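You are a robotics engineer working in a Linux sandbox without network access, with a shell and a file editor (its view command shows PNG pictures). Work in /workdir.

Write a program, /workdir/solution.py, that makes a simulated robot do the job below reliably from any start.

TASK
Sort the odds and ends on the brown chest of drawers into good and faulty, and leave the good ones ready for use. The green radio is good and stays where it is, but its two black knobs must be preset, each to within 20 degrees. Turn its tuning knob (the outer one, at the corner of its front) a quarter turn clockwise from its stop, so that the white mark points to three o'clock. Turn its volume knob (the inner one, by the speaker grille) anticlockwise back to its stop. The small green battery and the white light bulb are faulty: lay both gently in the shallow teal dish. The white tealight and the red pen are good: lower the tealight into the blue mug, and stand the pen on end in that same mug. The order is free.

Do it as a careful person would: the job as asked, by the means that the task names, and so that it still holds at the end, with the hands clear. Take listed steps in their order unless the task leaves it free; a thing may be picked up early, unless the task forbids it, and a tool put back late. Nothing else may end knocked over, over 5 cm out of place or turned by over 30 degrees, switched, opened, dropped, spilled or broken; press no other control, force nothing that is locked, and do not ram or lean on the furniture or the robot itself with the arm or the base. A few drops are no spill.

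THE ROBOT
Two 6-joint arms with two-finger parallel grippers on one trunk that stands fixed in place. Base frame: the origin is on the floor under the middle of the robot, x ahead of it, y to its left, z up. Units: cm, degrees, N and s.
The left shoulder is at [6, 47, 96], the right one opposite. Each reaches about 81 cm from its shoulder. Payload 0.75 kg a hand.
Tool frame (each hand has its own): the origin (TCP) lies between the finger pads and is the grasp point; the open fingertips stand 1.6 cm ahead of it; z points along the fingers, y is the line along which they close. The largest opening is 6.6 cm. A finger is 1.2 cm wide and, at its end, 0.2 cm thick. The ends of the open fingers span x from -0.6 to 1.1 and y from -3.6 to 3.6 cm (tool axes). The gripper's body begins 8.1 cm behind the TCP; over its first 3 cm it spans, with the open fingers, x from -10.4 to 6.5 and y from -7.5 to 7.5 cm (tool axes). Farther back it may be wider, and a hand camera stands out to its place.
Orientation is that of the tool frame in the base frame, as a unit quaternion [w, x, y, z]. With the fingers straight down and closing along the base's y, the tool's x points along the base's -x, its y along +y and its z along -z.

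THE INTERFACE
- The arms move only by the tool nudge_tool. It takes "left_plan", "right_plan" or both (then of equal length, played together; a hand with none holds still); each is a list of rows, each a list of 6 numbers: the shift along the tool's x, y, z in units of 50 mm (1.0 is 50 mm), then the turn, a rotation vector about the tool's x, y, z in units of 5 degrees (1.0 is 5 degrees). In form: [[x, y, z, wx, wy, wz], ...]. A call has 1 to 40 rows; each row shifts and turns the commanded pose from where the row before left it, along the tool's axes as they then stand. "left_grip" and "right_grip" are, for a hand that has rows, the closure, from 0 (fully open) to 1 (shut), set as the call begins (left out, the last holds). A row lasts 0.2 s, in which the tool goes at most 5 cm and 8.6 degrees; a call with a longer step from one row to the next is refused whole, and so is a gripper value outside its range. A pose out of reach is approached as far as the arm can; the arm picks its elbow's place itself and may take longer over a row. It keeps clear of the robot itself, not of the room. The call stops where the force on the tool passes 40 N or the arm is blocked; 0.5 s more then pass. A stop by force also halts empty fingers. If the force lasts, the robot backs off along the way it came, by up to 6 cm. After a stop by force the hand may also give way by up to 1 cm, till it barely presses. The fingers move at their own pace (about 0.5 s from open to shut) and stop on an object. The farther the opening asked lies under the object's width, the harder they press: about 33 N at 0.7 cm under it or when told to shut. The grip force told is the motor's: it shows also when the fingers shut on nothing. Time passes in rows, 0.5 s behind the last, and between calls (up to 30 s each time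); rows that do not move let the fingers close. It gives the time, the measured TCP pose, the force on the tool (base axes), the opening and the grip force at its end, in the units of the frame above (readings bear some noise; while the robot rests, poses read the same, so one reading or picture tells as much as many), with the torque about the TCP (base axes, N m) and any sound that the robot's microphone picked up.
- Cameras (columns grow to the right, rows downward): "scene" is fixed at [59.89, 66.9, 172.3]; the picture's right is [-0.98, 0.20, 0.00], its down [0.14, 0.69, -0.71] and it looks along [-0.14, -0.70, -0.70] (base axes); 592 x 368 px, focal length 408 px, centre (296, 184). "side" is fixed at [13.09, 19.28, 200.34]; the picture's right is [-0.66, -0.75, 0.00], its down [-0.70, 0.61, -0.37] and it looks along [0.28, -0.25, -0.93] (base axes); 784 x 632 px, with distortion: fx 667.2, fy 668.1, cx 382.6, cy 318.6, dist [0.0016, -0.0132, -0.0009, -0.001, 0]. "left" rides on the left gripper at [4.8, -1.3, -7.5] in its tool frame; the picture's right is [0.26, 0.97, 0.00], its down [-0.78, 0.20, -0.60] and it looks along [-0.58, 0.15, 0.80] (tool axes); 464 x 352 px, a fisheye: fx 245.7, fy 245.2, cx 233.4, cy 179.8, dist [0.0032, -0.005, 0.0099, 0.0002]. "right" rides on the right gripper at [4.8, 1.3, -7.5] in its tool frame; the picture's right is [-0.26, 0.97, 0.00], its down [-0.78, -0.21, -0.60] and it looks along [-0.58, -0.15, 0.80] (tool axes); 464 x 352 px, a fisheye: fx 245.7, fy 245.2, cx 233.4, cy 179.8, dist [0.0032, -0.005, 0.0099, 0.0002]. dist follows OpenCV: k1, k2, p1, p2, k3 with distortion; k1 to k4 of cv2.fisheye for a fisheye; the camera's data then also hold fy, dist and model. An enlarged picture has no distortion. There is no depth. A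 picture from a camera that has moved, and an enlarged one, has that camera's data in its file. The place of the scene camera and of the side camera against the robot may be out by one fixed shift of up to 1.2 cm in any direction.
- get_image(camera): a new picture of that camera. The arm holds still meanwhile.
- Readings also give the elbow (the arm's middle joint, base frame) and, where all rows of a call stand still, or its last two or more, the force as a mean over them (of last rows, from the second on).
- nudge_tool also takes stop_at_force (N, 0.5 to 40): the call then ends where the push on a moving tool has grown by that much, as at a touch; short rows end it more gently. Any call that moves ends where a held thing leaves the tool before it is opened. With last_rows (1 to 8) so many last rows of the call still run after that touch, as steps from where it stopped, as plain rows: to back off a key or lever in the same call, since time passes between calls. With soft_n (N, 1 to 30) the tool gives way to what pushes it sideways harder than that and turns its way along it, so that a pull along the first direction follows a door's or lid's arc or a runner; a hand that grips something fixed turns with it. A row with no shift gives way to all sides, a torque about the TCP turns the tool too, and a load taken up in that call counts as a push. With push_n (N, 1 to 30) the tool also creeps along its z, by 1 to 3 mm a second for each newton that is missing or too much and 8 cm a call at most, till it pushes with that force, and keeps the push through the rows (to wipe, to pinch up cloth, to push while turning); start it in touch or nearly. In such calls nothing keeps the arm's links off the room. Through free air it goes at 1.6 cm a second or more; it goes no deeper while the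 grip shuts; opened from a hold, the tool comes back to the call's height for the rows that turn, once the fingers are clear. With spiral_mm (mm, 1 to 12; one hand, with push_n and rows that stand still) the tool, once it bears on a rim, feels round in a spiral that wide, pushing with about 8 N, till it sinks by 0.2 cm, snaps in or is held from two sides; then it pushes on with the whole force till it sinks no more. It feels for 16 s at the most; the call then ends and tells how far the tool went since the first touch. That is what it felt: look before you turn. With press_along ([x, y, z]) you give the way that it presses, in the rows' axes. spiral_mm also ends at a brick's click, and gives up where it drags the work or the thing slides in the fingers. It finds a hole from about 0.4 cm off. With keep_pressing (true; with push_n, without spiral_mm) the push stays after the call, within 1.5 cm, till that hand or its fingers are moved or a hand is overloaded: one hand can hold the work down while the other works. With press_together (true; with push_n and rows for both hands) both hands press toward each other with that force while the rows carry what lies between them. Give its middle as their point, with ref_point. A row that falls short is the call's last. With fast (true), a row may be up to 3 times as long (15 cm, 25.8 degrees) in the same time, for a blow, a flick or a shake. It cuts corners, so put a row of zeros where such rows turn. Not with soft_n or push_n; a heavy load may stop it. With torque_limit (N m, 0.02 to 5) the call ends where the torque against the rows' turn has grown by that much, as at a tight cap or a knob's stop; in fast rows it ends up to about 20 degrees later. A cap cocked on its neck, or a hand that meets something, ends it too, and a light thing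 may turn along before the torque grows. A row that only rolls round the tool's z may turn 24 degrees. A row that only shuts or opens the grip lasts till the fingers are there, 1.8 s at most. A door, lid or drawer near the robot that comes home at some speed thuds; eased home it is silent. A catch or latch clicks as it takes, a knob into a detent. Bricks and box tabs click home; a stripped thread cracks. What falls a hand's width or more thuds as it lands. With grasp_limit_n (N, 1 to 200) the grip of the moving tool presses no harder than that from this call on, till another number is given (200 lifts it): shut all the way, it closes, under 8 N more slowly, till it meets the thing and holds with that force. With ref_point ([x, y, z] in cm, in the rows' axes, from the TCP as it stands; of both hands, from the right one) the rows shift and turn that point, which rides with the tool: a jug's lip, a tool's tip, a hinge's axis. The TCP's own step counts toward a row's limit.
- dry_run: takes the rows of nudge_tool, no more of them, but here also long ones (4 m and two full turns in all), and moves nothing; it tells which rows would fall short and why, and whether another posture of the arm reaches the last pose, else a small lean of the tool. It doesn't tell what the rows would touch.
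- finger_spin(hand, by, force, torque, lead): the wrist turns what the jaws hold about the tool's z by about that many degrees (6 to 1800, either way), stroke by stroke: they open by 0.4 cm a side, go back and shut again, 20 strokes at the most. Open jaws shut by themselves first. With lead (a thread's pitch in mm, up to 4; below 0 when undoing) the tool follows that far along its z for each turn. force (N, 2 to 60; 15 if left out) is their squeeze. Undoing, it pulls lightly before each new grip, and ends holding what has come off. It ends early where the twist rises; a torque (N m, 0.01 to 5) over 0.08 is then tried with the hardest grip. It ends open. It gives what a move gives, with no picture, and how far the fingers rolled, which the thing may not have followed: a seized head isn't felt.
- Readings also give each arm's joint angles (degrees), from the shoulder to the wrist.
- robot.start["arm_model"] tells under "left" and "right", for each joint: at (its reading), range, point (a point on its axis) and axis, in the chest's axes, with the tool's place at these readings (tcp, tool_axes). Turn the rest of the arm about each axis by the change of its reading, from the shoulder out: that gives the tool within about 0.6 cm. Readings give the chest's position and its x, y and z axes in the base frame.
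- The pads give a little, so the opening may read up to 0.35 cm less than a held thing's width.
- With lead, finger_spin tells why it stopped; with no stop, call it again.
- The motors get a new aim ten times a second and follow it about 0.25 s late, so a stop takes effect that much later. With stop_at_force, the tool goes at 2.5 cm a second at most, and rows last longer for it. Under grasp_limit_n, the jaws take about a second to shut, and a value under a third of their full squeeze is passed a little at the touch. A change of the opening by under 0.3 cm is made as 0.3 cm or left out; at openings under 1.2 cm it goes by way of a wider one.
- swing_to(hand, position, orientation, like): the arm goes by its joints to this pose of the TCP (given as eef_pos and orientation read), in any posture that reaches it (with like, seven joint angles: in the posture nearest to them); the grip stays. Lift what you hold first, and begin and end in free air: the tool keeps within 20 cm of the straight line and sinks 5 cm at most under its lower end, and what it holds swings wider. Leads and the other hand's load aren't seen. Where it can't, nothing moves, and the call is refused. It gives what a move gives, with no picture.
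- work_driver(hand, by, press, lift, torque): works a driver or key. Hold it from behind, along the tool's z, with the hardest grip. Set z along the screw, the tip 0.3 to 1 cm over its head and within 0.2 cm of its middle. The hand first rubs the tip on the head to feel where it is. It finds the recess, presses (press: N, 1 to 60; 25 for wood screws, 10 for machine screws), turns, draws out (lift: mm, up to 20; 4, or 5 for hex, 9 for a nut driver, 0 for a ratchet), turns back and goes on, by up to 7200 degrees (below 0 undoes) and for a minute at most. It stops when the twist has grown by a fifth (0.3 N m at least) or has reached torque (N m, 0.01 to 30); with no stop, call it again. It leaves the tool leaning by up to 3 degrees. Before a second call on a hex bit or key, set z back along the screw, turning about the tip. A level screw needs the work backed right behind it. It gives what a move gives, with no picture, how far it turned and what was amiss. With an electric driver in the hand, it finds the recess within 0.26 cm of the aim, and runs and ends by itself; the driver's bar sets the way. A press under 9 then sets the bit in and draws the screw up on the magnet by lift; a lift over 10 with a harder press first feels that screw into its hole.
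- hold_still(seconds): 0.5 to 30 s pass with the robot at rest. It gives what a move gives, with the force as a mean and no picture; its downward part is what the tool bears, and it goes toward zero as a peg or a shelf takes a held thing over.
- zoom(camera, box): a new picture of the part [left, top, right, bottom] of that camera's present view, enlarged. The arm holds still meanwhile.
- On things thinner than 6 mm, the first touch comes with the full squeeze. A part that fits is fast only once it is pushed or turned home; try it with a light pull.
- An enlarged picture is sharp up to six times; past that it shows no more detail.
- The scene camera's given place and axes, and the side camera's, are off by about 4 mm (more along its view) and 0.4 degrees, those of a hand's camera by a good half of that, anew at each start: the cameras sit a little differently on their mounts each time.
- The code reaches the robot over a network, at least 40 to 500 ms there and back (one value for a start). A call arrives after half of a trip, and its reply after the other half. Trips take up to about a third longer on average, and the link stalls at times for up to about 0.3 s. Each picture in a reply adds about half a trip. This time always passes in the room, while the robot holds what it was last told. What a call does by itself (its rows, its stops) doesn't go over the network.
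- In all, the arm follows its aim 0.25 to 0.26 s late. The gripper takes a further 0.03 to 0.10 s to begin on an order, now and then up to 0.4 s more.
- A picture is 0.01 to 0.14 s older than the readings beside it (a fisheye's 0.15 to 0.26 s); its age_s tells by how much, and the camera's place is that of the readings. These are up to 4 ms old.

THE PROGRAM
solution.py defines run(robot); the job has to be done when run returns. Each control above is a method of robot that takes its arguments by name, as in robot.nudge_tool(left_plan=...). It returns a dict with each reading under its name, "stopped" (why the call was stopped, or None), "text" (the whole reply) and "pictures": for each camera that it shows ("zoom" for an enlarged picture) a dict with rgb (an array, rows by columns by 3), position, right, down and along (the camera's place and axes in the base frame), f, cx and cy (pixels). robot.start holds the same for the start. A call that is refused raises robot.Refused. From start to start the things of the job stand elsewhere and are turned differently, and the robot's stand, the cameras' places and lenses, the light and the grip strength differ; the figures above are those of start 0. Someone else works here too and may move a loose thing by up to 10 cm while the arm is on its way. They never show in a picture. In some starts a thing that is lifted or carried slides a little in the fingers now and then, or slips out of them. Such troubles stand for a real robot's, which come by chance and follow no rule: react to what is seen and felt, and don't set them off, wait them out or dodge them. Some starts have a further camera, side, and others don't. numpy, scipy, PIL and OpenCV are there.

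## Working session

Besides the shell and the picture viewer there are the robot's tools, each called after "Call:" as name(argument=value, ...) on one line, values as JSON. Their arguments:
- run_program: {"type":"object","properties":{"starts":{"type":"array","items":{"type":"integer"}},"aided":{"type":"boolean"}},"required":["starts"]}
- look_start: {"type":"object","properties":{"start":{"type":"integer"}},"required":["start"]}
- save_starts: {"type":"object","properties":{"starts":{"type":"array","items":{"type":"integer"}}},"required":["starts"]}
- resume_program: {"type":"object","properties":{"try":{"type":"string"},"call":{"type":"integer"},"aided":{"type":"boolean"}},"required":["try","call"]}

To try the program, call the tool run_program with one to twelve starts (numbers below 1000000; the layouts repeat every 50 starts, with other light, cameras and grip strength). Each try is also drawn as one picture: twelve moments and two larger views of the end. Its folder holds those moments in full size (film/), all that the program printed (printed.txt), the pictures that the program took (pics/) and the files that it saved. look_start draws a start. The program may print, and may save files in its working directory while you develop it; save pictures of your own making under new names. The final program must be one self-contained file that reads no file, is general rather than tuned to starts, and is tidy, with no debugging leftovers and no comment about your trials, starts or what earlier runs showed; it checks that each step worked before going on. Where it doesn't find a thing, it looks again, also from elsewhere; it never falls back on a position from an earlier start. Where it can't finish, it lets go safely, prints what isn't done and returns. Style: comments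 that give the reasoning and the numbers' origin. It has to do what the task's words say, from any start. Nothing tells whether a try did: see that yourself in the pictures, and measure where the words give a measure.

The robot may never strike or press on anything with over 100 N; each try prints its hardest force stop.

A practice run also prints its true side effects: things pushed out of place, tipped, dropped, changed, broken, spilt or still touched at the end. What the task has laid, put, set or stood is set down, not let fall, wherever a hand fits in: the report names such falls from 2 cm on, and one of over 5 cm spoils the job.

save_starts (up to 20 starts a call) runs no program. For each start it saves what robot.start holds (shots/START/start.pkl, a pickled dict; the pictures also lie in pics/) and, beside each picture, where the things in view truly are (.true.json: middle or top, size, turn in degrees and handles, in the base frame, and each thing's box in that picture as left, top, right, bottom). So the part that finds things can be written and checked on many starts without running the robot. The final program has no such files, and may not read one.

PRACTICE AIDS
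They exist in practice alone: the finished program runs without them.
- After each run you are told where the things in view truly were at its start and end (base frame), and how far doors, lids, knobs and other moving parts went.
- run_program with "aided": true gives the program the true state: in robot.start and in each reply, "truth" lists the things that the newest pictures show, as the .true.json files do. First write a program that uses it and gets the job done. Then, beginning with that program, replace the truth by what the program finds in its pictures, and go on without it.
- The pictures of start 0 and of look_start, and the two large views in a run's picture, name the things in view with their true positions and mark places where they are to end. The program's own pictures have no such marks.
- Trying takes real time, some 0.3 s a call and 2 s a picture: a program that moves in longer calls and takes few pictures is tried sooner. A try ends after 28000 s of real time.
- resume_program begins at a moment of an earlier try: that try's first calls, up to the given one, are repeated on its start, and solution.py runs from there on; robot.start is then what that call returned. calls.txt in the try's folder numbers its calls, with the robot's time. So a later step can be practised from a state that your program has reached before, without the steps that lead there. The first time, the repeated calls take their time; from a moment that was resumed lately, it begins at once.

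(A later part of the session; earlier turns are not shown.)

```bash
cd /workdir && ls && wc -l src/*.py && cat src/a_head.py src/b_things.py src/c_kin.py
```

```text
base0.py
dev.py
dump.py
e2.py
e2b.py
e3.py
fit0.py
kin0.py
kin1.py
mont.py
pics
pnp.py
poseerr.pkl
runs
shots
solution.py
src
start0
t1.py
t2.py
t3.py
t4.py
t5.py
t6.py
tp1.py
tune.py
tunef.py
tv1.py
tv2.py
tv3.py
tv4.py
tv5.py
tv6.py
tv7.py
tv8.py
util.py
v
  121 src/a_head.py
   94 src/b_things.py
  111 src/c_kin.py
  227 src/d_view.py
  235 src/e_world.py
  139 src/f_arm.py
  235 src/g_plan.py
 1162 total
"""Sort the odds and ends on the chest of drawers and preset the radio's knobs.

Things are found by their colour and measured by fitting their outlines. One
Kalman filter holds their places together with the errors of the arms' readings
and of the cameras, so every picture also calibrates the robot. Grasps and
routes are searched against simple solids of the things and of the hand. Each
step is checked by sight or by the grip's opening and repeated if it failed.

Units are cm, degrees and N; poses are 4 x 4 matrices in the base frame.
"""
from collections import namedtuple
from itertools import product

import cv2
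import numpy as np

# -------------------------------------------------------------------- geometry

UP = np.array([0.0, 0.0, 1.0])
DOWN = np.diag([-1.0, 1.0, -1.0])   # tool axes with the fingers straight down


def rot(vector):
    """Rotation matrix of a rotation vector."""
    return cv2.Rodrigues(np.radians(np.asarray(vector, float)))[0]


def rotvec(matrix):
    return np.degrees(cv2.Rodrigues(np.ascontiguousarray(matrix))[0][:, 0])


def rot_x(angle):
    return rot([angle, 0, 0])


def rot_y(angle):
    return rot([0, angle, 0])


def rot_z(angle):
    return rot([0, 0, angle])


def heading(angle):
    return rot_z(angle)[:, 0]


def bearing(vector):
    return np.degrees(np.arctan2(vector[1], vector[0]))


def wrap(angle):
    return (angle + 180.0) % 360.0 - 180.0


def length(vectors):
    return np.linalg.norm(vectors, axis=-1)


def unit(vectors):
    return vectors / (length(vectors)[..., None] + 1e-9)


def frame(position, axes=np.eye(3)):
    pose = np.eye(4)
    pose[:3, :3], pose[:3, 3] = axes, position
    return pose


def origin(pose):
    return pose[:3, 3]


def invert(pose):
    return frame(-origin(pose) @ pose[:3, :3], pose[:3, :3].T)


def apply(pose, points):
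    return np.asarray(points) @ pose[:3, :3].T + origin(pose)


def shifted(pose, shift):
    return frame(origin(pose) + shift, pose[:3, :3])


def nudged(pose, change):
    """The pose shifted by change[:3] and turned about its origin by change[3:]."""
    return frame(origin(pose) + change[:3], rot(change[3:]) @ pose[:3, :3])


def difference(pose, base):
    """The change that nudges base into pose."""
    return np.concatenate([origin(pose) - origin(base), rotvec(pose[:3, :3] @ base[:3, :3].T)])


def line(start, end, step=1.0):
    """Poses from start to end, at most step cm and 3 * step degrees apart."""
    change = difference(end, start)
    count = 1 + int(max(length(change[:3]), length(change[3:]) / 3) / step)
    return [nudged(start, change * (k + 1) / count) for k in range(count)]


def block(xs, ys, zs):
    return np.array(list(product(xs, ys, zs)), float)


def lathe(axis, profile, centre=(0, 0, 0), count=48):
    """Points on a solid of revolution; profile lists (place along the axis, radius)."""
    axis = np.array(axis, float)
    across = unit(np.cross(axis, [0.1, 0.9, 0.4]))
    angles = np.linspace(0, 2 * np.pi, count, endpoint=False)[:, None]
    ring = np.cos(angles) * across + np.sin(angles) * np.cross(axis, across)
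    return np.concatenate([centre + axis * s + ring * r for s, r in profile])


def arc(radius, first, last, count):
    """Profile of a ball between two latitudes."""
    angles = np.radians(np.linspace(first, last, count))
    return list(zip(radius * np.sin(angles), radius * np.cos(angles)))


# ------------------------------------------------------------------ the things
# Sizes were measured by fitting outlines to the hand cameras' pictures. A
# thing's origin lies on what it stands on, its x axis along its length.

TABLE = 86.0                            # height of the chest's top
TEALIGHT_R, TEALIGHT_H = 1.88, 1.5
BATTERY_R = 0.7
PEN_R, PEN_TIP, PEN_BUTTON = 0.5, 9.25, -4.95   # ends, from the red barrel's middle
GLOBE_R, BULB_MIDDLE = 2.9, -2.3        # the bulb's origin is under its globe
BULB_AXIS = rot_y(-13)[:, 0]            # it rests on its cap, 13 degrees off level
MUG_R, MUG_BORE, MUG_H, MUG_FLOOR = 3.95, 3.5, 9.5, 0.7
DISH_R, DISH_FLAT, DISH_H, DISH_FLOOR = 7.2, 5.8, 3.1, 0.8
KNOB_R, KNOB_LENGTH = 1.28, 1.55
# The radio's origin is under the middle of its front; its x axis points into it.
KNOBS = {"tuning": np.array([0, -9.9, 5.6]), "volume": np.array([0, -5.2, 5.6])}

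# parts: convex pieces as (points, the tone that sets them off, outline samples);
# level, area: height and size (cm2) of the thing's patch of colour;
# turns: the headings to try for it (None: the long axis of that patch);
# match: share of its outline that must lie on edges for it to count as found.
Look = namedtuple("Look", "parts level area turns match")

RADIO_BODY = (block((1.7, 6.7), (-11.07, 11.07), (2.95, 13.57))[:, None]
              + lathe(UP, arc(1.8, -90, 90, 7), count=12)).reshape(-1, 3)
RADIO_PARTS = [(RADIO_BODY, "green", 90),
               (block([-0.1], (-10.88, -4.28), (9.94, 13.05)), "black", 40),    # display
               (block([-0.1], (-1.97, 11.09), (2.95, 13.55)), "black", 50)]       # grille
RADIO_PARTS += [(lathe([-1, 0, 0], [(0, KNOB_R), (1.45, KNOB_R)], pivot), "black", 36)
                for pivot in KNOBS.values()]
BULB_PROFILE = [(-5.13, 1.5), (-1.16, 2.92), (3.02, 0)] + arc(GLOBE_R, -10, 75, 10)

# Big things come first: they fix the camera's pose for the small ones.
LOOKS = {
    "radio": Look(RADIO_PARTS, 9.0, 330, (-12, 0, 12), 0.66),
    "dish": Look([(lathe(UP, [(0, 5.2), (1, 6.6), (2.9, DISH_R)]), "teal", 80)],
                 2.2, 170, [0], 0.7),
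    "mug": Look([(lathe(UP, [(0, 3.45), (1, 3.72), (9.3, 4.05)]), "blue", 50),
                 (lathe(UP, [(MUG_H, 3.86)]), "white", 60)], 5.0, 35, [0], 0.64),
    "coaster": Look([(lathe(UP, [(0, 4.96), (0.6, 4.96)]), "cork", 50)], 0.5, 80, [0], 0.8),
    "bulb": Look([(lathe(BULB_AXIS, BULB_PROFILE, UP * GLOBE_R), "white", 60)],
                 2.7, 42, range(0, 360, 30), 0.76),
    "tealight": Look([(lathe(UP, [(TEALIGHT_H, TEALIGHT_R)]), "white", 40)],
                     TEALIGHT_H, 11, [0], 0.88),
    "pen": Look([(lathe([1, 0, 0], [(-4, 0.35), (-3.5, PEN_R), (4, PEN_R)], UP * PEN_R),
                  "red", 60)], PEN_R, 8, None, 0.76),
    "battery": Look([(lathe([1, 0, 0], [(-1.95, BATTERY_R), (1.95, BATTERY_R)], UP * BATTERY_R),
                      "green", 40)], BATTERY_R, 6, None, 0.68),
}

# Solids to keep clear of: a box between two corners, padded all round. A
# "round" one is given in (radius, 0, height), which makes it a disc or a ring.
Solid = namedtuple("Solid", "low high pad round", defaults=(0.0, False))

SOLIDS = {
    "radio": [Solid((1.5, -11.4, 1.5), (7.1, 11.4, 13.9), 1.5),
              Solid((3.3, -10, 15), (7.5, 10, 19.2))],              # handle and aerial
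    "dish": [Solid((6.7, 0, 0), (DISH_R, 0, DISH_H), round=True)],
    "mug": [Solid((MUG_BORE, 0, 0), (MUG_R, 0, MUG_H), round=True),
            Solid((4.4, -0.3, 2.2), (7.2, 0.3, 8.3), 0.5)],         # handle
    "coaster": [Solid((0, 0, 0), (5, 0, 0.6), round=True)],
    "bulb": [Solid((-0.8, 0, GLOBE_R), (0, 0, GLOBE_R), GLOBE_R),
             Solid((-6, 0, 1.4), (-3, 0, 1.9), 1.6)],
    "tealight": [Solid((0, 0, 0), (TEALIGHT_R, 0, TEALIGHT_H), round=True)],
    "pen": [Solid((PEN_BUTTON + PEN_R, 0, PEN_R), (PEN_TIP - PEN_R, 0, PEN_R), PEN_R)],
    "battery": [Solid((-2.3, 0, BATTERY_R), (2.3, 0, BATTERY_R), BATTERY_R)],
}
WALL = Solid((16, -200, -100), (50, 200, 200))      # behind the radio, in its frame
# The lower cabinet to the right of the chest, with a lid over what stands on it.
NEXT_DOOR = Solid((-8, -200, -100), (50, -58, 18))


# Points on the surface of each thing that gets carried.
SKINS = {
    "battery": lathe([1, 0, 0], [(s, BATTERY_R) for s in (-2.9, -1, 1, 2.9)], UP * BATTERY_R, 6),
    "bulb": lathe(BULB_AXIS, [(-7.3, 1.2), (-5.1, 1.5), (-3.2, 2.2)] + arc(GLOBE_R, -25, 80, 5),
                  UP * GLOBE_R, 10),
    "tealight": lathe(UP, [(0, TEALIGHT_R), (TEALIGHT_H, TEALIGHT_R)], count=10),
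    "pen": lathe([1, 0, 0], [(s, 0.4) for s in np.linspace(PEN_BUTTON, PEN_TIP, 15)], UP * PEN_R, 4),
}


def solid_distance(solids, pose, points):
    """Distance of each point from the solids at that pose; below 0 inside."""
    local = (points - origin(pose)) @ pose[:3, :3]
    nearest = np.full(local.shape[:-1], np.inf)
    for solid in solids:
        at = local
        if solid.round:
            at = local * [0, 0, 1] + length(local[..., :2])[..., None] * [1, 0, 0]
        beyond = np.maximum(solid.low - at, at - solid.high)
        nearest = np.minimum(nearest, length(np.maximum(beyond, 0)) - solid.pad)
    return nearest


# ------------------------------------------------------------ the robot's shape
# Lengths and ranges are those of robot.start["arm_model"]. The joints are
# waist, shoulder, elbow, forearm roll, wrist bend and wrist spin.

HANDS = ("left", "right")
SHOULDERS = {"left": np.array([6.0, 47.0, 96.0]), "right": np.array([6.0, -47.0, 96.0])}
UPPER_ARM, CRANK, FOREARM, WRIST_TO_TCP = 30.585, 11.23, 30.0, 20.0
# The ranges keep a few degrees from the stops, and well away from a straight
# elbow (11) or wrist (0), where small moves of the tool need large ones of joints.
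JOINT_LOW = np.array([-120, -95, 33, -165, 14, -168])
JOINT_HIGH = np.array([120, 64, 165, 165, 121, 168])
OPEN, FINGERTIP = 6.6, 1.6
PAD_TIP = np.array([0.25, 0, FINGERTIP])    # where the pads' middle line ends


def forward(hand, joints):
    """Pose of the tool at these joint angles."""
    waist = rot_z(joints[0])
    forearm = waist @ rot_y(joints[1] + joints[2])
    axes = forearm @ rot_z(joints[3]) @ rot_y(joints[4]) @ rot_z(joints[5])
    elbow = SHOULDERS[hand] + UPPER_ARM * (waist @ rot_y(joints[1] + CRANK))[:, 2]
    return frame(elbow + FOREARM * forearm[:, 2] + WRIST_TO_TCP * axes[:, 2], axes)


def wrist_of(pose):
    return origin(pose) - WRIST_TO_TCP * pose[:3, 2]


def reach_to(hand, wrist):
    """The first three joints, elbow up; out of reach the elbow comes out straight."""
    span = wrist - SHOULDERS[hand]
    cosine = (span @ span - UPPER_ARM ** 2 - FOREARM ** 2) / (2 * UPPER_ARM * FOREARM)
    fold = np.arccos(np.clip(cosine, -1, 1))
    pitch = (np.arctan2(length(span[:2]), span[2])
             - np.arctan2(FOREARM * np.sin(fold), UPPER_ARM + FOREARM * np.cos(fold)))
    return bearing(span), np.degrees(pitch) - CRANK, np.degrees(fold) + CRANK


def inverse(hand, pose):
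    """Joint angles for a pose of the tool."""
    waist, shoulder, elbow = reach_to(hand, wrist_of(pose))
    rest = (rot_z(waist) @ rot_y(shoulder + elbow)).T @ pose[:3, :3]
    bend = np.degrees(np.arccos(np.clip(rest[2, 2], -1, 1)))
    return np.array([waist, shoulder, elbow, bearing(rest[:, 2]), bend,
                     bearing((-rest[2, 0], rest[2, 1]))])


def within_range(joints):
    return bool(np.all((JOINT_LOW <= joints) & (joints <= JOINT_HIGH)))


def strain(joints):
    """Cost of a posture: near 0 when easy, 1 and more near a limit, infinite beyond."""
    if not within_range(joints):
        return np.inf
    _, _, elbow, roll, bend, spin = joints
    excess = [(52 - elbow) / 12, (32 - bend) / 12, (bend - 108) / 12,
              (abs(roll) - 60) / 90, (abs(spin) - 60) / 110]
    return np.sum(np.maximum(excess, 0) ** 2)


def aim(turn, lean, roll=0.0):
    """Tool axes: the fingers lean from straight down toward the heading turn.

    They close level and square to that heading, unless rolled about it.
    """
    return rot_z(turn) @ rot_x(roll) @ rot_y(-lean) @ DOWN


def backed(pose, distance):
    """The pose drawn back along the fingers."""
    return shifted(pose, -distance * pose[:3, 2])


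def finger(side, width, depths):
    """Edge points of a finger at these depths behind its tip (tool axes).

    Its outline in the hand cameras is that of a pyramid, 1.0 x 0.2 cm at the
    tip and 3.2 x 1.6 cm at a depth of 4 cm.
    """
    points = []
    for depth in depths:
        xs = np.linspace(max(-0.19 - 0.345 * depth, -3.0), min(0.78 + 0.2 * depth, 2.2), 3)
        ys = np.minimum([0.09 * depth, 0.19 + 0.44 * depth], [0.5, 2.8])
        points.append(block(xs, side * (width / 2 + ys), [FINGERTIP - depth]))
    return np.concatenate(points)


def fingers(width, depths):
    return np.concatenate([finger(side, width, depths) for side in (1, -1)])


HAND_BODY = np.concatenate([
    block((-3, 0, 3), np.linspace(-7.5, 7.5, 9), (-8.1, -11.3)),            # the fingers' rail
    block((-10.8, -8.4, -6), (-2.2, 0, 2.2), (-9, -11.5, -14)),             # housing on its back
    block((3.5, 6.5), (-2.8, 0, 2.8), (-7.3, -9.7))])                       # hand camera


def hull(width, load=()):
    """Points of the hand and what it holds (tool axes), and the room each needs.

    The tips are placed to about 0.2 cm, and a degree's error adds to that
    farther back. The wrist is a row of balls of radius 3.5 cm.
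    """
    tips = fingers(width, (0, 0.7, 1.4, 2.1, 2.8, 3.8, 5, 6.5, 8.2))
    points = [tips, HAND_BODY, block([0], [0], (-13, -16.5, -20)), np.reshape(load, (-1, 3))]
    rooms = [0.15 + 0.04 * (FINGERTIP - tips[:, 2]), 0.6, 4.1, 0.1]
    return np.concatenate(points), np.concatenate(
        [np.broadcast_to(room, len(part)) for room, part in zip(rooms, points)])
```

```bash
cd /workdir && cat src/d_view.py
```

```text
# -------------------------------------------------------------------- pictures

# Each tone is high on its thing and low on what lies round it. The factors
# make a typical edge a step of 30 to 80.
TONES = {
    "white": lambda r, g, b: 0.5 * np.minimum(np.minimum(r, g), b),
    "green": lambda r, g, b: np.maximum(g - np.maximum(r, b), -6),    # brown and teal alike
    "black": lambda r, g, b: np.maximum(r, b) - g,      # against the radio's green
    "teal": lambda r, g, b: 0.5 * ((g + b) / 2 - r),
    "blue": lambda r, g, b: 0.6 * (b - (r + g) / 2),
    "red": lambda r, g, b: 0.7 * (r - g),
    "cork": lambda r, g, b: 0.4 * (r + g) - 0.3 * b,
    "dark": lambda r, g, b: -45 * np.log(r + 8),
}

# Points of an outline (base frame), their pixels and outward normals there.
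Rim = namedtuple("Rim", "points pixels normals tone")


def sample(image, pixels, border=cv2.BORDER_REPLICATE):
    grid = np.float32(np.clip(np.atleast_2d(pixels), -9, 9999))
    grid = grid.reshape(-1, grid.shape[-2], 2)
    values = cv2.remap(image, grid[..., 0], grid[..., 1], cv2.INTER_LINEAR, borderMode=border)
    return values.reshape(np.shape(pixels)[:-1])


class View:
    """A picture, with pose as the best guess of where its camera truly stood."""

    def __init__(self, picture):
        self.channels = cv2.split(cv2.GaussianBlur(np.float32(picture["rgb"]), (0, 0), 0.6))
        self.given = self.pose = camera_pose(picture)
        self.focal = np.array([picture["f"], picture.get("fy", picture["f"])])
        self.centre = np.array([picture["cx"], picture["cy"]])
        self.fisheye = picture.get("model") == "fisheye"
        self.distortion = picture.get("dist")
        self.tones = {}
        self.free = np.ones(self.channels[0].shape, np.float32)
        if self.fisheye:    # the corners lie outside the lens's circle
            rows, columns = np.indices(self.free.shape)
            radius = np.hypot(columns - self.centre[0], rows - self.centre[1])
            self.free[radius > 1.06 * self.focal[0]] = 0

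    def tone(self, name):
        if name not in self.tones:
            self.tones[name] = TONES[name](*self.channels)
        return self.tones[name]

    def project(self, points):
        local = (points - origin(self.pose)) @ self.pose[:3, :3]
        across, depth = local[..., :2], local[..., 2:]
        if self.fisheye:
            angle = np.arctan2(length(across)[..., None], depth)
            flat = unit(across) * angle * np.polyval([*self.distortion[::-1], 1], angle ** 2)
        else:
            flat = across / np.maximum(depth, 1e-3)
            if self.distortion is not None:
                k1, k2, p1, p2, k3 = self.distortion
                square = np.minimum(length(flat)[..., None] ** 2, 1)
                skew = 2 * (np.clip(flat, -1, 1) @ [p2, p1])[..., None]
                flat = flat * (np.polyval([k3, k2, k1, 1], square) + skew) + square * [p2, p1]
        return flat * self.focal + self.centre

    def gradient(self, points):
        """Pixels moved per cm that the points move: shape (..., 2, 3)."""
        pixels = self.project(points)
        return np.stack([self.project(points + 0.01 * axis) - pixels for axis in np.eye(3)], -1) / 0.01

    def scale(self, point):
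        """Pixels per cm at that point."""
        return self.focal[0] / length(point - origin(self.pose))

    def shows(self, pixels):
        return sample(self.free, pixels, cv2.BORDER_CONSTANT) > 0.99

    def read(self, tone, points):
        """The tone at these points, NaN where the picture doesn't show them."""
        pixels = self.project(points)
        return np.where(self.shows(pixels), sample(self.tone(tone), pixels), np.nan)

    def rim(self, points, tone, count):
        """Evenly spaced samples of the outline of a convex cloud of points."""
        rays = points - origin(self.pose)
        ahead = unit(unit(rays).mean(0))
        across = unit(np.cross(ahead, [0.3, 0.5, 0.1]))
        flat = rays @ np.array([across, np.cross(ahead, across)]).T
        flat /= np.maximum(rays @ ahead, 0.1)[:, None]
        hull = cv2.convexHull(np.float32(flat * 1000), returnPoints=False)[:, 0]
        hull = np.append(hull, hull[0])
        run = np.append(0, np.cumsum(length(np.diff(flat[hull], axis=0))))
        marks = (np.arange(count) + 0.5) / count * run[-1]
        edge = np.stack([np.interp(marks, run, points[hull, k]) for k in range(3)], 1)
        pixels = self.project(edge)
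        normals = unit(np.roll(pixels, -1, 0) - np.roll(pixels, 1, 0))[:, ::-1] * [1, -1]
        if np.sum((pixels - pixels.mean(0)) * normals) < 0:
            normals = -normals
        return Rim(edge, pixels, normals, tone)

    def rims(self, parts, pose):
        return [self.rim(apply(pose, points), *rest) for points, *rest in parts]

    def brown_share(self, rim):
        """How much of what lies just outside an outline has the chest's colour."""
        pixels = rim.pixels + rim.normals * (1.5 + 0.8 * self.scale(rim.points[0]))
        r, g, b = (sample(channel, pixels) for channel in self.channels)
        brown, shown = (r > 1.05 * g) & (r > 1.02 * b) & (r < 1.8 * g), self.shows(pixels)
        return (brown & shown).sum() / max(shown.sum(), 1)

    def cover(self, points):
        """Ignore the part of the picture behind these points, and 5 pixels more."""
        polygon = [np.int32(np.clip(self.rim(points, None, 120).pixels, -3000, 3000))]
        cv2.fillPoly(self.free, polygon, 0)
        cv2.polylines(self.free, polygon, True, 0, 10)


def camera_pose(picture):
    return frame(picture["position"], np.array([picture[k] for k in ("right", "down", "along")]).T)


def find_patches(view, name):
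    """Places (x, y, heading) of patches with about the thing's colour and area.

    The picture is laid out flat at the thing's height over all that the arms
    can reach. Several thresholds are tried, as the light differs.
    """
    look, cell = LOOKS[name], 0.25
    xs, ys = np.arange(18, 84, cell), np.arange(-62, 60, cell)
    grid = np.stack(np.broadcast_arrays(xs[:, None], ys, TABLE + look.level), -1)
    plan = view.read(look.parts[0][1], grid)
    if np.isnan(plan).all():
        return []
    plan = np.nan_to_num(plan - np.nanpercentile(plan, 35))
    found = []
    for threshold in (14, 22, 33, 48, 66):
        mask = cv2.morphologyEx(np.uint8(plan > threshold), cv2.MORPH_CLOSE, np.ones((3, 3)))
        count, labels, stats, _ = cv2.connectedComponentsWithStats(mask)
        misfit = np.abs(np.log(stats[:, cv2.CC_STAT_AREA] * cell ** 2 / look.area))
        for label in np.flatnonzero(misfit[1:] < (2.2 if name == "mug" else 1.3)) + 1:
            points = grid[labels == label][:, :2]
            long_axis = np.linalg.eigh(np.cov(points.T))[1][:, 1]
            rank = misfit[label] - plan[labels == label].mean() / 40
            found.append((rank, *points.mean(0), bearing(long_axis)))
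    places = []
    for _, *place in sorted(found):
        if all(length(np.subtract(place, other)[:2]) > 1.5 for other in places):
            places.append(place)
    return places[:6]


def snap(view, parts, pose, spread, radius):
    """Slide the thing's outline up to radius cm onto the strongest steps in tone.

    Returns their strength and the pose changed in the way most likely under
    the covariance spread.
    """
    reach = radius * view.scale(origin(pose))
    step = max(1.0, reach / 12)
    ticks = np.arange(-int(reach / step), int(reach / step) + 1) * step
    shifts = np.stack(np.meshgrid(ticks, ticks), -1).reshape(-1, 1, 2)
    scores, rims = 0, view.rims(parts, pose)
    for rim in rims:
        pixels, gap = rim.pixels[::2] + shifts, rim.normals[::2] * (step + 0.7)
        fall = sample(view.tone(rim.tone), pixels - gap) - sample(view.tone(rim.tone), pixels + gap)
        scores = scores + (np.clip(fall, -10, 40) * view.shows(pixels)).mean(1)
    middle = rims[0].points.mean(0)
    moves = pixel_jacobian(view.gradient(middle), middle - origin(pose))
    gain = spread @ moves.T @ np.linalg.inv(moves @ spread @ moves.T + 0.1 * np.eye(2))
    return scores.max(), nudged(pose, gain @ shifts[scores.argmax(), 0])


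def pixel_jacobian(gradient, levers):
    """Extend pixels per cm of shift by pixels per degree of turn."""
    return np.concatenate([gradient, np.radians(np.cross(levers, gradient))], -1)


def find_edges(view, rim, reach):
    """Offset (pixels) and height of the best fall in tone along each normal."""
    half = int(2 * reach) + 6
    offsets = np.arange(-half, half + 1) / 2
    lines = rim.pixels[:, None] + offsets[:, None] * rim.normals[:, None]
    slope = np.arange(1, 6) * np.exp(-np.arange(1, 6) ** 2 / 12)
    kernel = np.float32([np.r_[slope[::-1], 0, -slope] / slope.sum()])
    fall = cv2.filter2D(sample(view.tone(rim.tone), lines), -1, kernel)
    shown = cv2.erode(np.uint8(view.shows(lines)), np.ones((1, 9))) > 0
    peaks = fall * shown * (fall >= cv2.dilate(fall, np.ones((1, 3))))
    best = (peaks * np.exp(-0.5 * (offsets / reach) ** 2))[:, 6:-6].argmax(1) + 6
    rows = np.arange(len(best))
    before, peak, after = (fall[rows, best + k] for k in (-1, 0, 1))
    between = (before - after) / np.minimum(2 * (before - 2 * peak + after), -1e-6)
    return offsets[best] + np.clip(between, -0.5, 0.5) / 2, peaks[rows, best], shown[:, half]


# shown: share of the outline in view; match: share of that which lies on an
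# edge; contrast: median step there; surprise: squared Mahalanobis distance.
Fit = namedtuple("Fit", "pose covariance shown match contrast surprise")


def fit_outline(view, parts, expected, spread, start, hidden):
    """Most likely pose of a thing, given its edges and the pose that was expected."""
    scale = min(view.scale(origin(start)), 18)
    tolerance = 0.9 + 0.06 * scale      # a pixel of blur, and the shapes are good to 0.6 mm
    pose, prior, unhidden = start, np.linalg.inv(spread), None
    for reach in 1.5 + scale * np.array([0.7, 0.45, 0.25, 0.15, 0.1]):
        rims = view.rims(parts, pose)
        points, pixels, normals = (np.concatenate(column) for column in list(zip(*rims))[:3])
        offsets, falls, shown = map(np.concatenate, zip(*[find_edges(view, r, reach) for r in rims]))
        if unhidden is None:
            unhidden = ~hidden(points)
        shown &= unhidden
        trust = np.clip((falls - 4) / 10, 0, 1) * shown
        gradient = np.einsum("nij,ni->nj", view.gradient(points), normals)
        jacobian = pixel_jacobian(gradient, points - origin(pose))
        change, errors = np.zeros(6), offsets
        for width in (reach, reach / 2, reach / 3):
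            # Robust weights; 2 tolerances per sample, as neighbours err alike.
            weights = trust / (1 + (errors / max(width, tolerance)) ** 2) ** 2 / (2 * tolerance) ** 2
            information = prior + jacobian.T @ (jacobian * weights[:, None])
            change = np.linalg.solve(information, jacobian.T @ (weights * offsets)
                                     - prior @ difference(pose, expected))
            errors = offsets - jacobian @ change
        pose = nudged(pose, change)
    good = (trust > 0.3) & (np.abs(errors) < tolerance)
    moved = difference(pose, expected)
    return Fit(pose, np.linalg.inv(information), shown.mean(), good.sum() / max(shown.sum(), 1),
               np.median(falls[good]) if good.any() else 0.0, moved @ prior @ moved)
```

```bash
cd /workdir && cat src/e_world.py
```

```text
# ------------------------------------------------------- what is known, and how well

# The hands lie up to 2 cm and 9 degrees from where they are read. Most of that
# acts like fixed offsets of the six joints (largest at the wrist) and of the
# arm's foot. About 0.3 cm and 1 degree remain, which change with the posture.
ARM_SPREAD = [1, 2, 2, 4, 4, 4] + [0.6] * 3
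POSTURE_SPREAD = [0.3] * 3 + [1.0] * 3
CAMERA_SPREAD = [0.8] * 3 + [0.4] * 3   # the fixed cameras, from their data sheet
NEW_SPREAD = [6, 6, 40]                 # a thing just found: x, y, heading


class World:
    """Kalman filter over the things' places and the errors of arms and cameras."""

    def __init__(self):
        spreads = {hand: ARM_SPREAD + POSTURE_SPREAD for hand in HANDS}
        spreads.update(scene=CAMERA_SPREAD, side=CAMERA_SPREAD)
        spreads.update({name: NEW_SPREAD for name in LOOKS})
        ends = np.cumsum([len(spread) for spread in spreads.values()])
        self.slots = {key: np.arange(end - len(spreads[key]), end) for key, end in zip(spreads, ends)}
        self.mean = np.zeros(ends[-1])
        self.covariance = np.diag(np.concatenate(list(spreads.values())) ** 2.0)
        self.looked_from = {hand: np.eye(4) for hand in HANDS}
        self.known = set()      # things whose place on the chest is known
        self.missing = set()    # those that a hand camera didn't find there
        self.taken = set()      # things in a hand or in the mug, which aren't searched for
        self.handle_votes = np.zeros(36)
        self.tip_votes = 0.0
        self.gap_in_mug = np.zeros(3)   # where the pen's foot goes, from the mug's middle

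    # -- poses

    def pose(self, name, state=None):
        x, y, turn = (self.mean if state is None else state)[self.slots[name]]
        if name == "mug":
            turn = 10.0 * self.handle_votes.argmax()
        level = DISH_FLOOR if name != "dish" and self.in_dish((x, y)) else 0.0
        return frame((x, y, TABLE + level), rot_z(turn))

    def place(self, name):
        return origin(self.pose(name))

    def in_dish(self, point):
        return "dish" in self.known and length(point[:2] - self.mean[self.slots["dish"]][:2]) < DISH_R - 0.7

    def posture_share(self, hand, pose):
        """How much of the posture's error at the last look still holds at this pose."""
        change = difference(pose, self.looked_from[hand])
        return np.exp(-(length(change[:3]) / 16) ** 2 - (length(change[3:]) / 40) ** 2)

    def tool(self, hand, joints, state=None):
        """True pose of the tool when the joints read so."""
        errors = (self.mean if state is None else state)[self.slots[hand]]
        pose = shifted(forward(hand, joints + errors[:6]), errors[6:9])
        return nudged(pose, self.posture_share(hand, pose) * errors[9:])

    def joints(self, hand, pose):
        """What the joints must read for the tool to be truly at this pose."""
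        errors = self.mean[self.slots[hand]]
        pose = nudged(pose, -self.posture_share(hand, pose) * errors[9:])
        return inverse(hand, shifted(pose, -errors[6:9])) - errors[:6]

    def camera(self, camera, view, state=None):
        """True pose of the camera that took this picture."""
        if camera in HANDS:
            return self.tool(camera, view.joints, state) @ view.mount
        return nudged(view.given, (self.mean if state is None else state)[self.slots[camera]])

    def hidden(self, view, points, name):
        """Which points lie behind another thing, seen from the camera."""
        rays = points[:, None] + unit(origin(view.pose) - points)[:, None] * np.arange(0.8, 24, 0.6)[:, None]
        rays[length(rays - points[:, None]) > length(origin(view.pose) - points)[:, None]] = 0
        behind = np.zeros(len(points), bool)
        for other in self.known & {"radio", "mug", "bulb", "dish"} - {name}:
            behind |= (solid_distance(SOLIDS[other], self.pose(other), rays) < 0.25).any(1)
        return behind

    # -- changes

    def loosen(self, name, shift, turn):
        """Allow for the thing having moved by about that much."""
        slot = self.slots[name]
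        self.covariance[slot, slot] += np.square([shift, shift, turn])

    def put(self, name, pose):
        """Expect a thing where it was let go."""
        self.mean, self.covariance = self.afresh(name, (*origin(pose)[:2], bearing(pose[:, 0])), [0.6, 0.6, 8])
        self.taken.discard(name)
        self.known.add(name)

    def afresh(self, name, place, spread):
        """Mean and covariance with all that was known of this thing replaced."""
        mean, covariance, slot = self.mean.copy(), self.covariance.copy(), self.slots[name]
        mean[slot] = place
        covariance[slot] = covariance[:, slot] = 0
        covariance[slot, slot] = np.square(spread)
        return mean, covariance

    def change_posture(self, hand, joints):
        """Let the posture's error fade by how far the hand went since its last look."""
        pose, slot = self.tool(hand, joints), self.slots[hand][9:]
        share = min(self.posture_share(hand, pose), 0.99)
        self.mean[slot] *= share
        self.covariance[slot] *= share
        self.covariance[:, slot] *= share
        self.covariance[slot, slot] += (1 - share ** 2) * np.square(POSTURE_SPREAD)
        self.looked_from[hand] = pose

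    # -- pictures

    def absorb(self, camera, view):
        """Find the things in a picture and learn from them; returns those seen."""
        if camera in HANDS:
            self.change_posture(camera, view.joints)
        seen = set()
        for name in LOOKS:
            view.pose = self.camera(camera, view)
            if name not in self.taken and self.sight(camera, view, name):
                seen.add(name)
        view.pose = self.camera(camera, view)
        if "mug" in seen:
            self.vote_on_handle(view)
        if "pen" in seen:
            self.vote_on_tip(view)
        return seen

    def sight(self, camera, view, name):
        """Look for a thing where it was and, unless it is plainly there, elsewhere."""
        best, to_beat = None, LOOKS[name].match
        if name in self.known:
            self.loosen(name, 0.03, 0.2)
            guess = self.expect(camera, view, name, self.mean, self.covariance)
            radius = min(2.5 * np.sqrt(np.linalg.eigvalsh(guess.spread[:3, :3])[-1]), 6)
            fit = self.measure(view, name, guess, snap(view, guess.parts, guess.pose, guess.spread, radius)[1])
            if fit.shown > 0.3 and fit.match > 0.55 and fit.surprise < 22:
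                best, to_beat = (guess, fit), max(to_beat, fit.match + 0.17)
            elif fit.shown > 0.6 and camera in HANDS:
                self.missing.add(name)
        if to_beat < 1:
            for guess, fit in self.search(camera, view, name):
                if fit.match > to_beat:
                    best, to_beat = (guess, fit), fit.match
        if best is None:
            return False
        guess, fit = best
        if name == "pen" and guess.mean is not self.mean:
            self.tip_votes = 0.0
        gain = guess.covariance @ guess.jacobian.T @ np.linalg.inv(guess.spread)
        self.mean = guess.mean + gain @ difference(fit.pose, guess.pose)
        covariance = guess.covariance - gain @ (guess.spread - fit.covariance) @ gain.T
        self.covariance = (covariance + covariance.T) / 2
        self.known.add(name)
        self.missing.discard(name)
        return True

    def search(self, camera, view, name):
        """Fit the thing to the most promising patches of its colour; yields sound fits.

        A thing is moved by 10 cm at most, so patches farther off count only
        once it has been missed.
        """
        look, starts = LOOKS[name], []
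        middle = look.parts[0][0].mean(0) * [1, 1, 0]
        for x, y, long_axis in find_patches(view, name):
            patch = np.array([x, y, TABLE + look.level])
            if name in self.known - self.missing and length(patch - self.place(name)) > 17:
                continue
            if name != "radio" and self.hidden(view, patch[None], name)[0]:
                continue
            for turn in look.turns or [long_axis]:
                place = patch - rot_z(turn) @ middle
                guess = self.expect(camera, view, name, *self.afresh(name, (*place[:2], turn), NEW_SPREAD))
                radius = 7 if name in ("radio", "mug", "dish") else 2
                starts.append((*snap(view, guess.parts, guess.pose, guess.spread, radius), guess))
        for _, start, guess in sorted(starts, key=lambda start: -start[0])[:3]:
            fit = self.measure(view, name, guess, start)
            on_chest = (name in ("radio", "mug") or self.in_dish(origin(fit.pose))
                        or view.brown_share(view.rims(guess.parts, fit.pose)[0]) > 0.3 + 0.3 * (look.area < 20))
            if fit.shown > 0.6 and fit.surprise < 14 and fit.contrast > 17 and on_chest:
                yield guess, fit

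    def measure(self, view, name, guess, start):
        return fit_outline(view, guess.parts, guess.pose, guess.spread, start,
                           lambda points: self.hidden(view, points, name))

    def expect(self, camera, view, name, mean, covariance):
        """Where the thing should appear under this belief, and how far off that may be."""
        pose = self.pose(name, mean)
        jacobian = np.zeros((6, len(mean)))
        jacobian[[0, 1, 5], self.slots[name]] = 1
        for index in self.slots[camera]:
            state = mean.copy()
            state[index] += 0.1
            apparent = view.pose @ invert(self.camera(camera, view, state)) @ pose
            jacobian[:, index] = difference(apparent, pose) / 0.1
        # Each sighting errs by itself: blur changes a thing's size and so its
        # distance by 2 %, and its place by 0.6 pixels; the shapes are good to 0.5 mm.
        ray, blur = origin(pose) - origin(view.pose), 0.05 + 0.6 / view.scale(origin(pose))
        noise = np.diag(np.square([blur, blur, blur, 1.5, 1.5, 0.7]))
        noise[:3, :3] += np.outer(ray, ray) * 0.02 ** 2
        parts = LOOKS[name].parts
        if name == "radio" and unit(ray) @ pose[:3, 0] < 0.3:
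            parts = parts[:1]       # its front is seen edge on
        return Guess(mean, covariance, parts, pose, jacobian, jacobian @ covariance @ jacobian.T + noise)

    def vote_on_handle(self, view):
        """The mug's handle is where blue shows beside its body."""
        loop = np.array([[5, 0, 8.1], [6.3, 0, 7.7], [7.1, 0, 6.5], [7, 0, 5], [6.1, 0, 3.5], [5, 0, 2.7]])
        place = self.place("mug")
        points = np.array([apply(frame(place, rot_z(turn)), loop) for turn in range(0, 360, 10)])
        body = np.float32(view.rims(LOOKS["mug"].parts, frame(place))[0].pixels)
        beside = [[cv2.pointPolygonTest(body, tuple(pixel), True) < -2 for pixel in row]
                  for row in view.project(points)]
        blue = np.nan_to_num(np.clip(view.read("blue", points) / 15, -1, 1))
        self.handle_votes = 0.8 * self.handle_votes + (blue * beside).sum(1)

    def vote_on_tip(self, view):
        """The pen's tip is at the end where the black grip follows the barrel."""
        along = np.linspace(4.8, 7, 8)[:, None]
        ends = [view.read("cork", apply(self.pose("pen"), sign * along * [1, 0, 0] + UP * PEN_R))
                for sign in (1, -1)]
        beside = [view.read("cork", apply(self.pose("pen"), sign * along * [1, 0, 0] + [0, 1.8, 0]))
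                  for sign in (1, -1)]
        darker = np.nan_to_num(np.clip(1 - np.divide(ends, np.maximum(beside, 1)), -0.1, 0.6) - 0.2)
        self.tip_votes += (darker[0] - darker[1]).mean() * view.scale(self.place("pen"))
        if self.tip_votes < 0:
            self.mean[self.slots["pen"][2]] += 180
            self.tip_votes *= -1


# A belief about the world, with the thing's pose under it, the derivative of
# that pose as the camera would see it, and its covariance.
Guess = namedtuple("Guess", "mean covariance parts pose jacobian spread")
```

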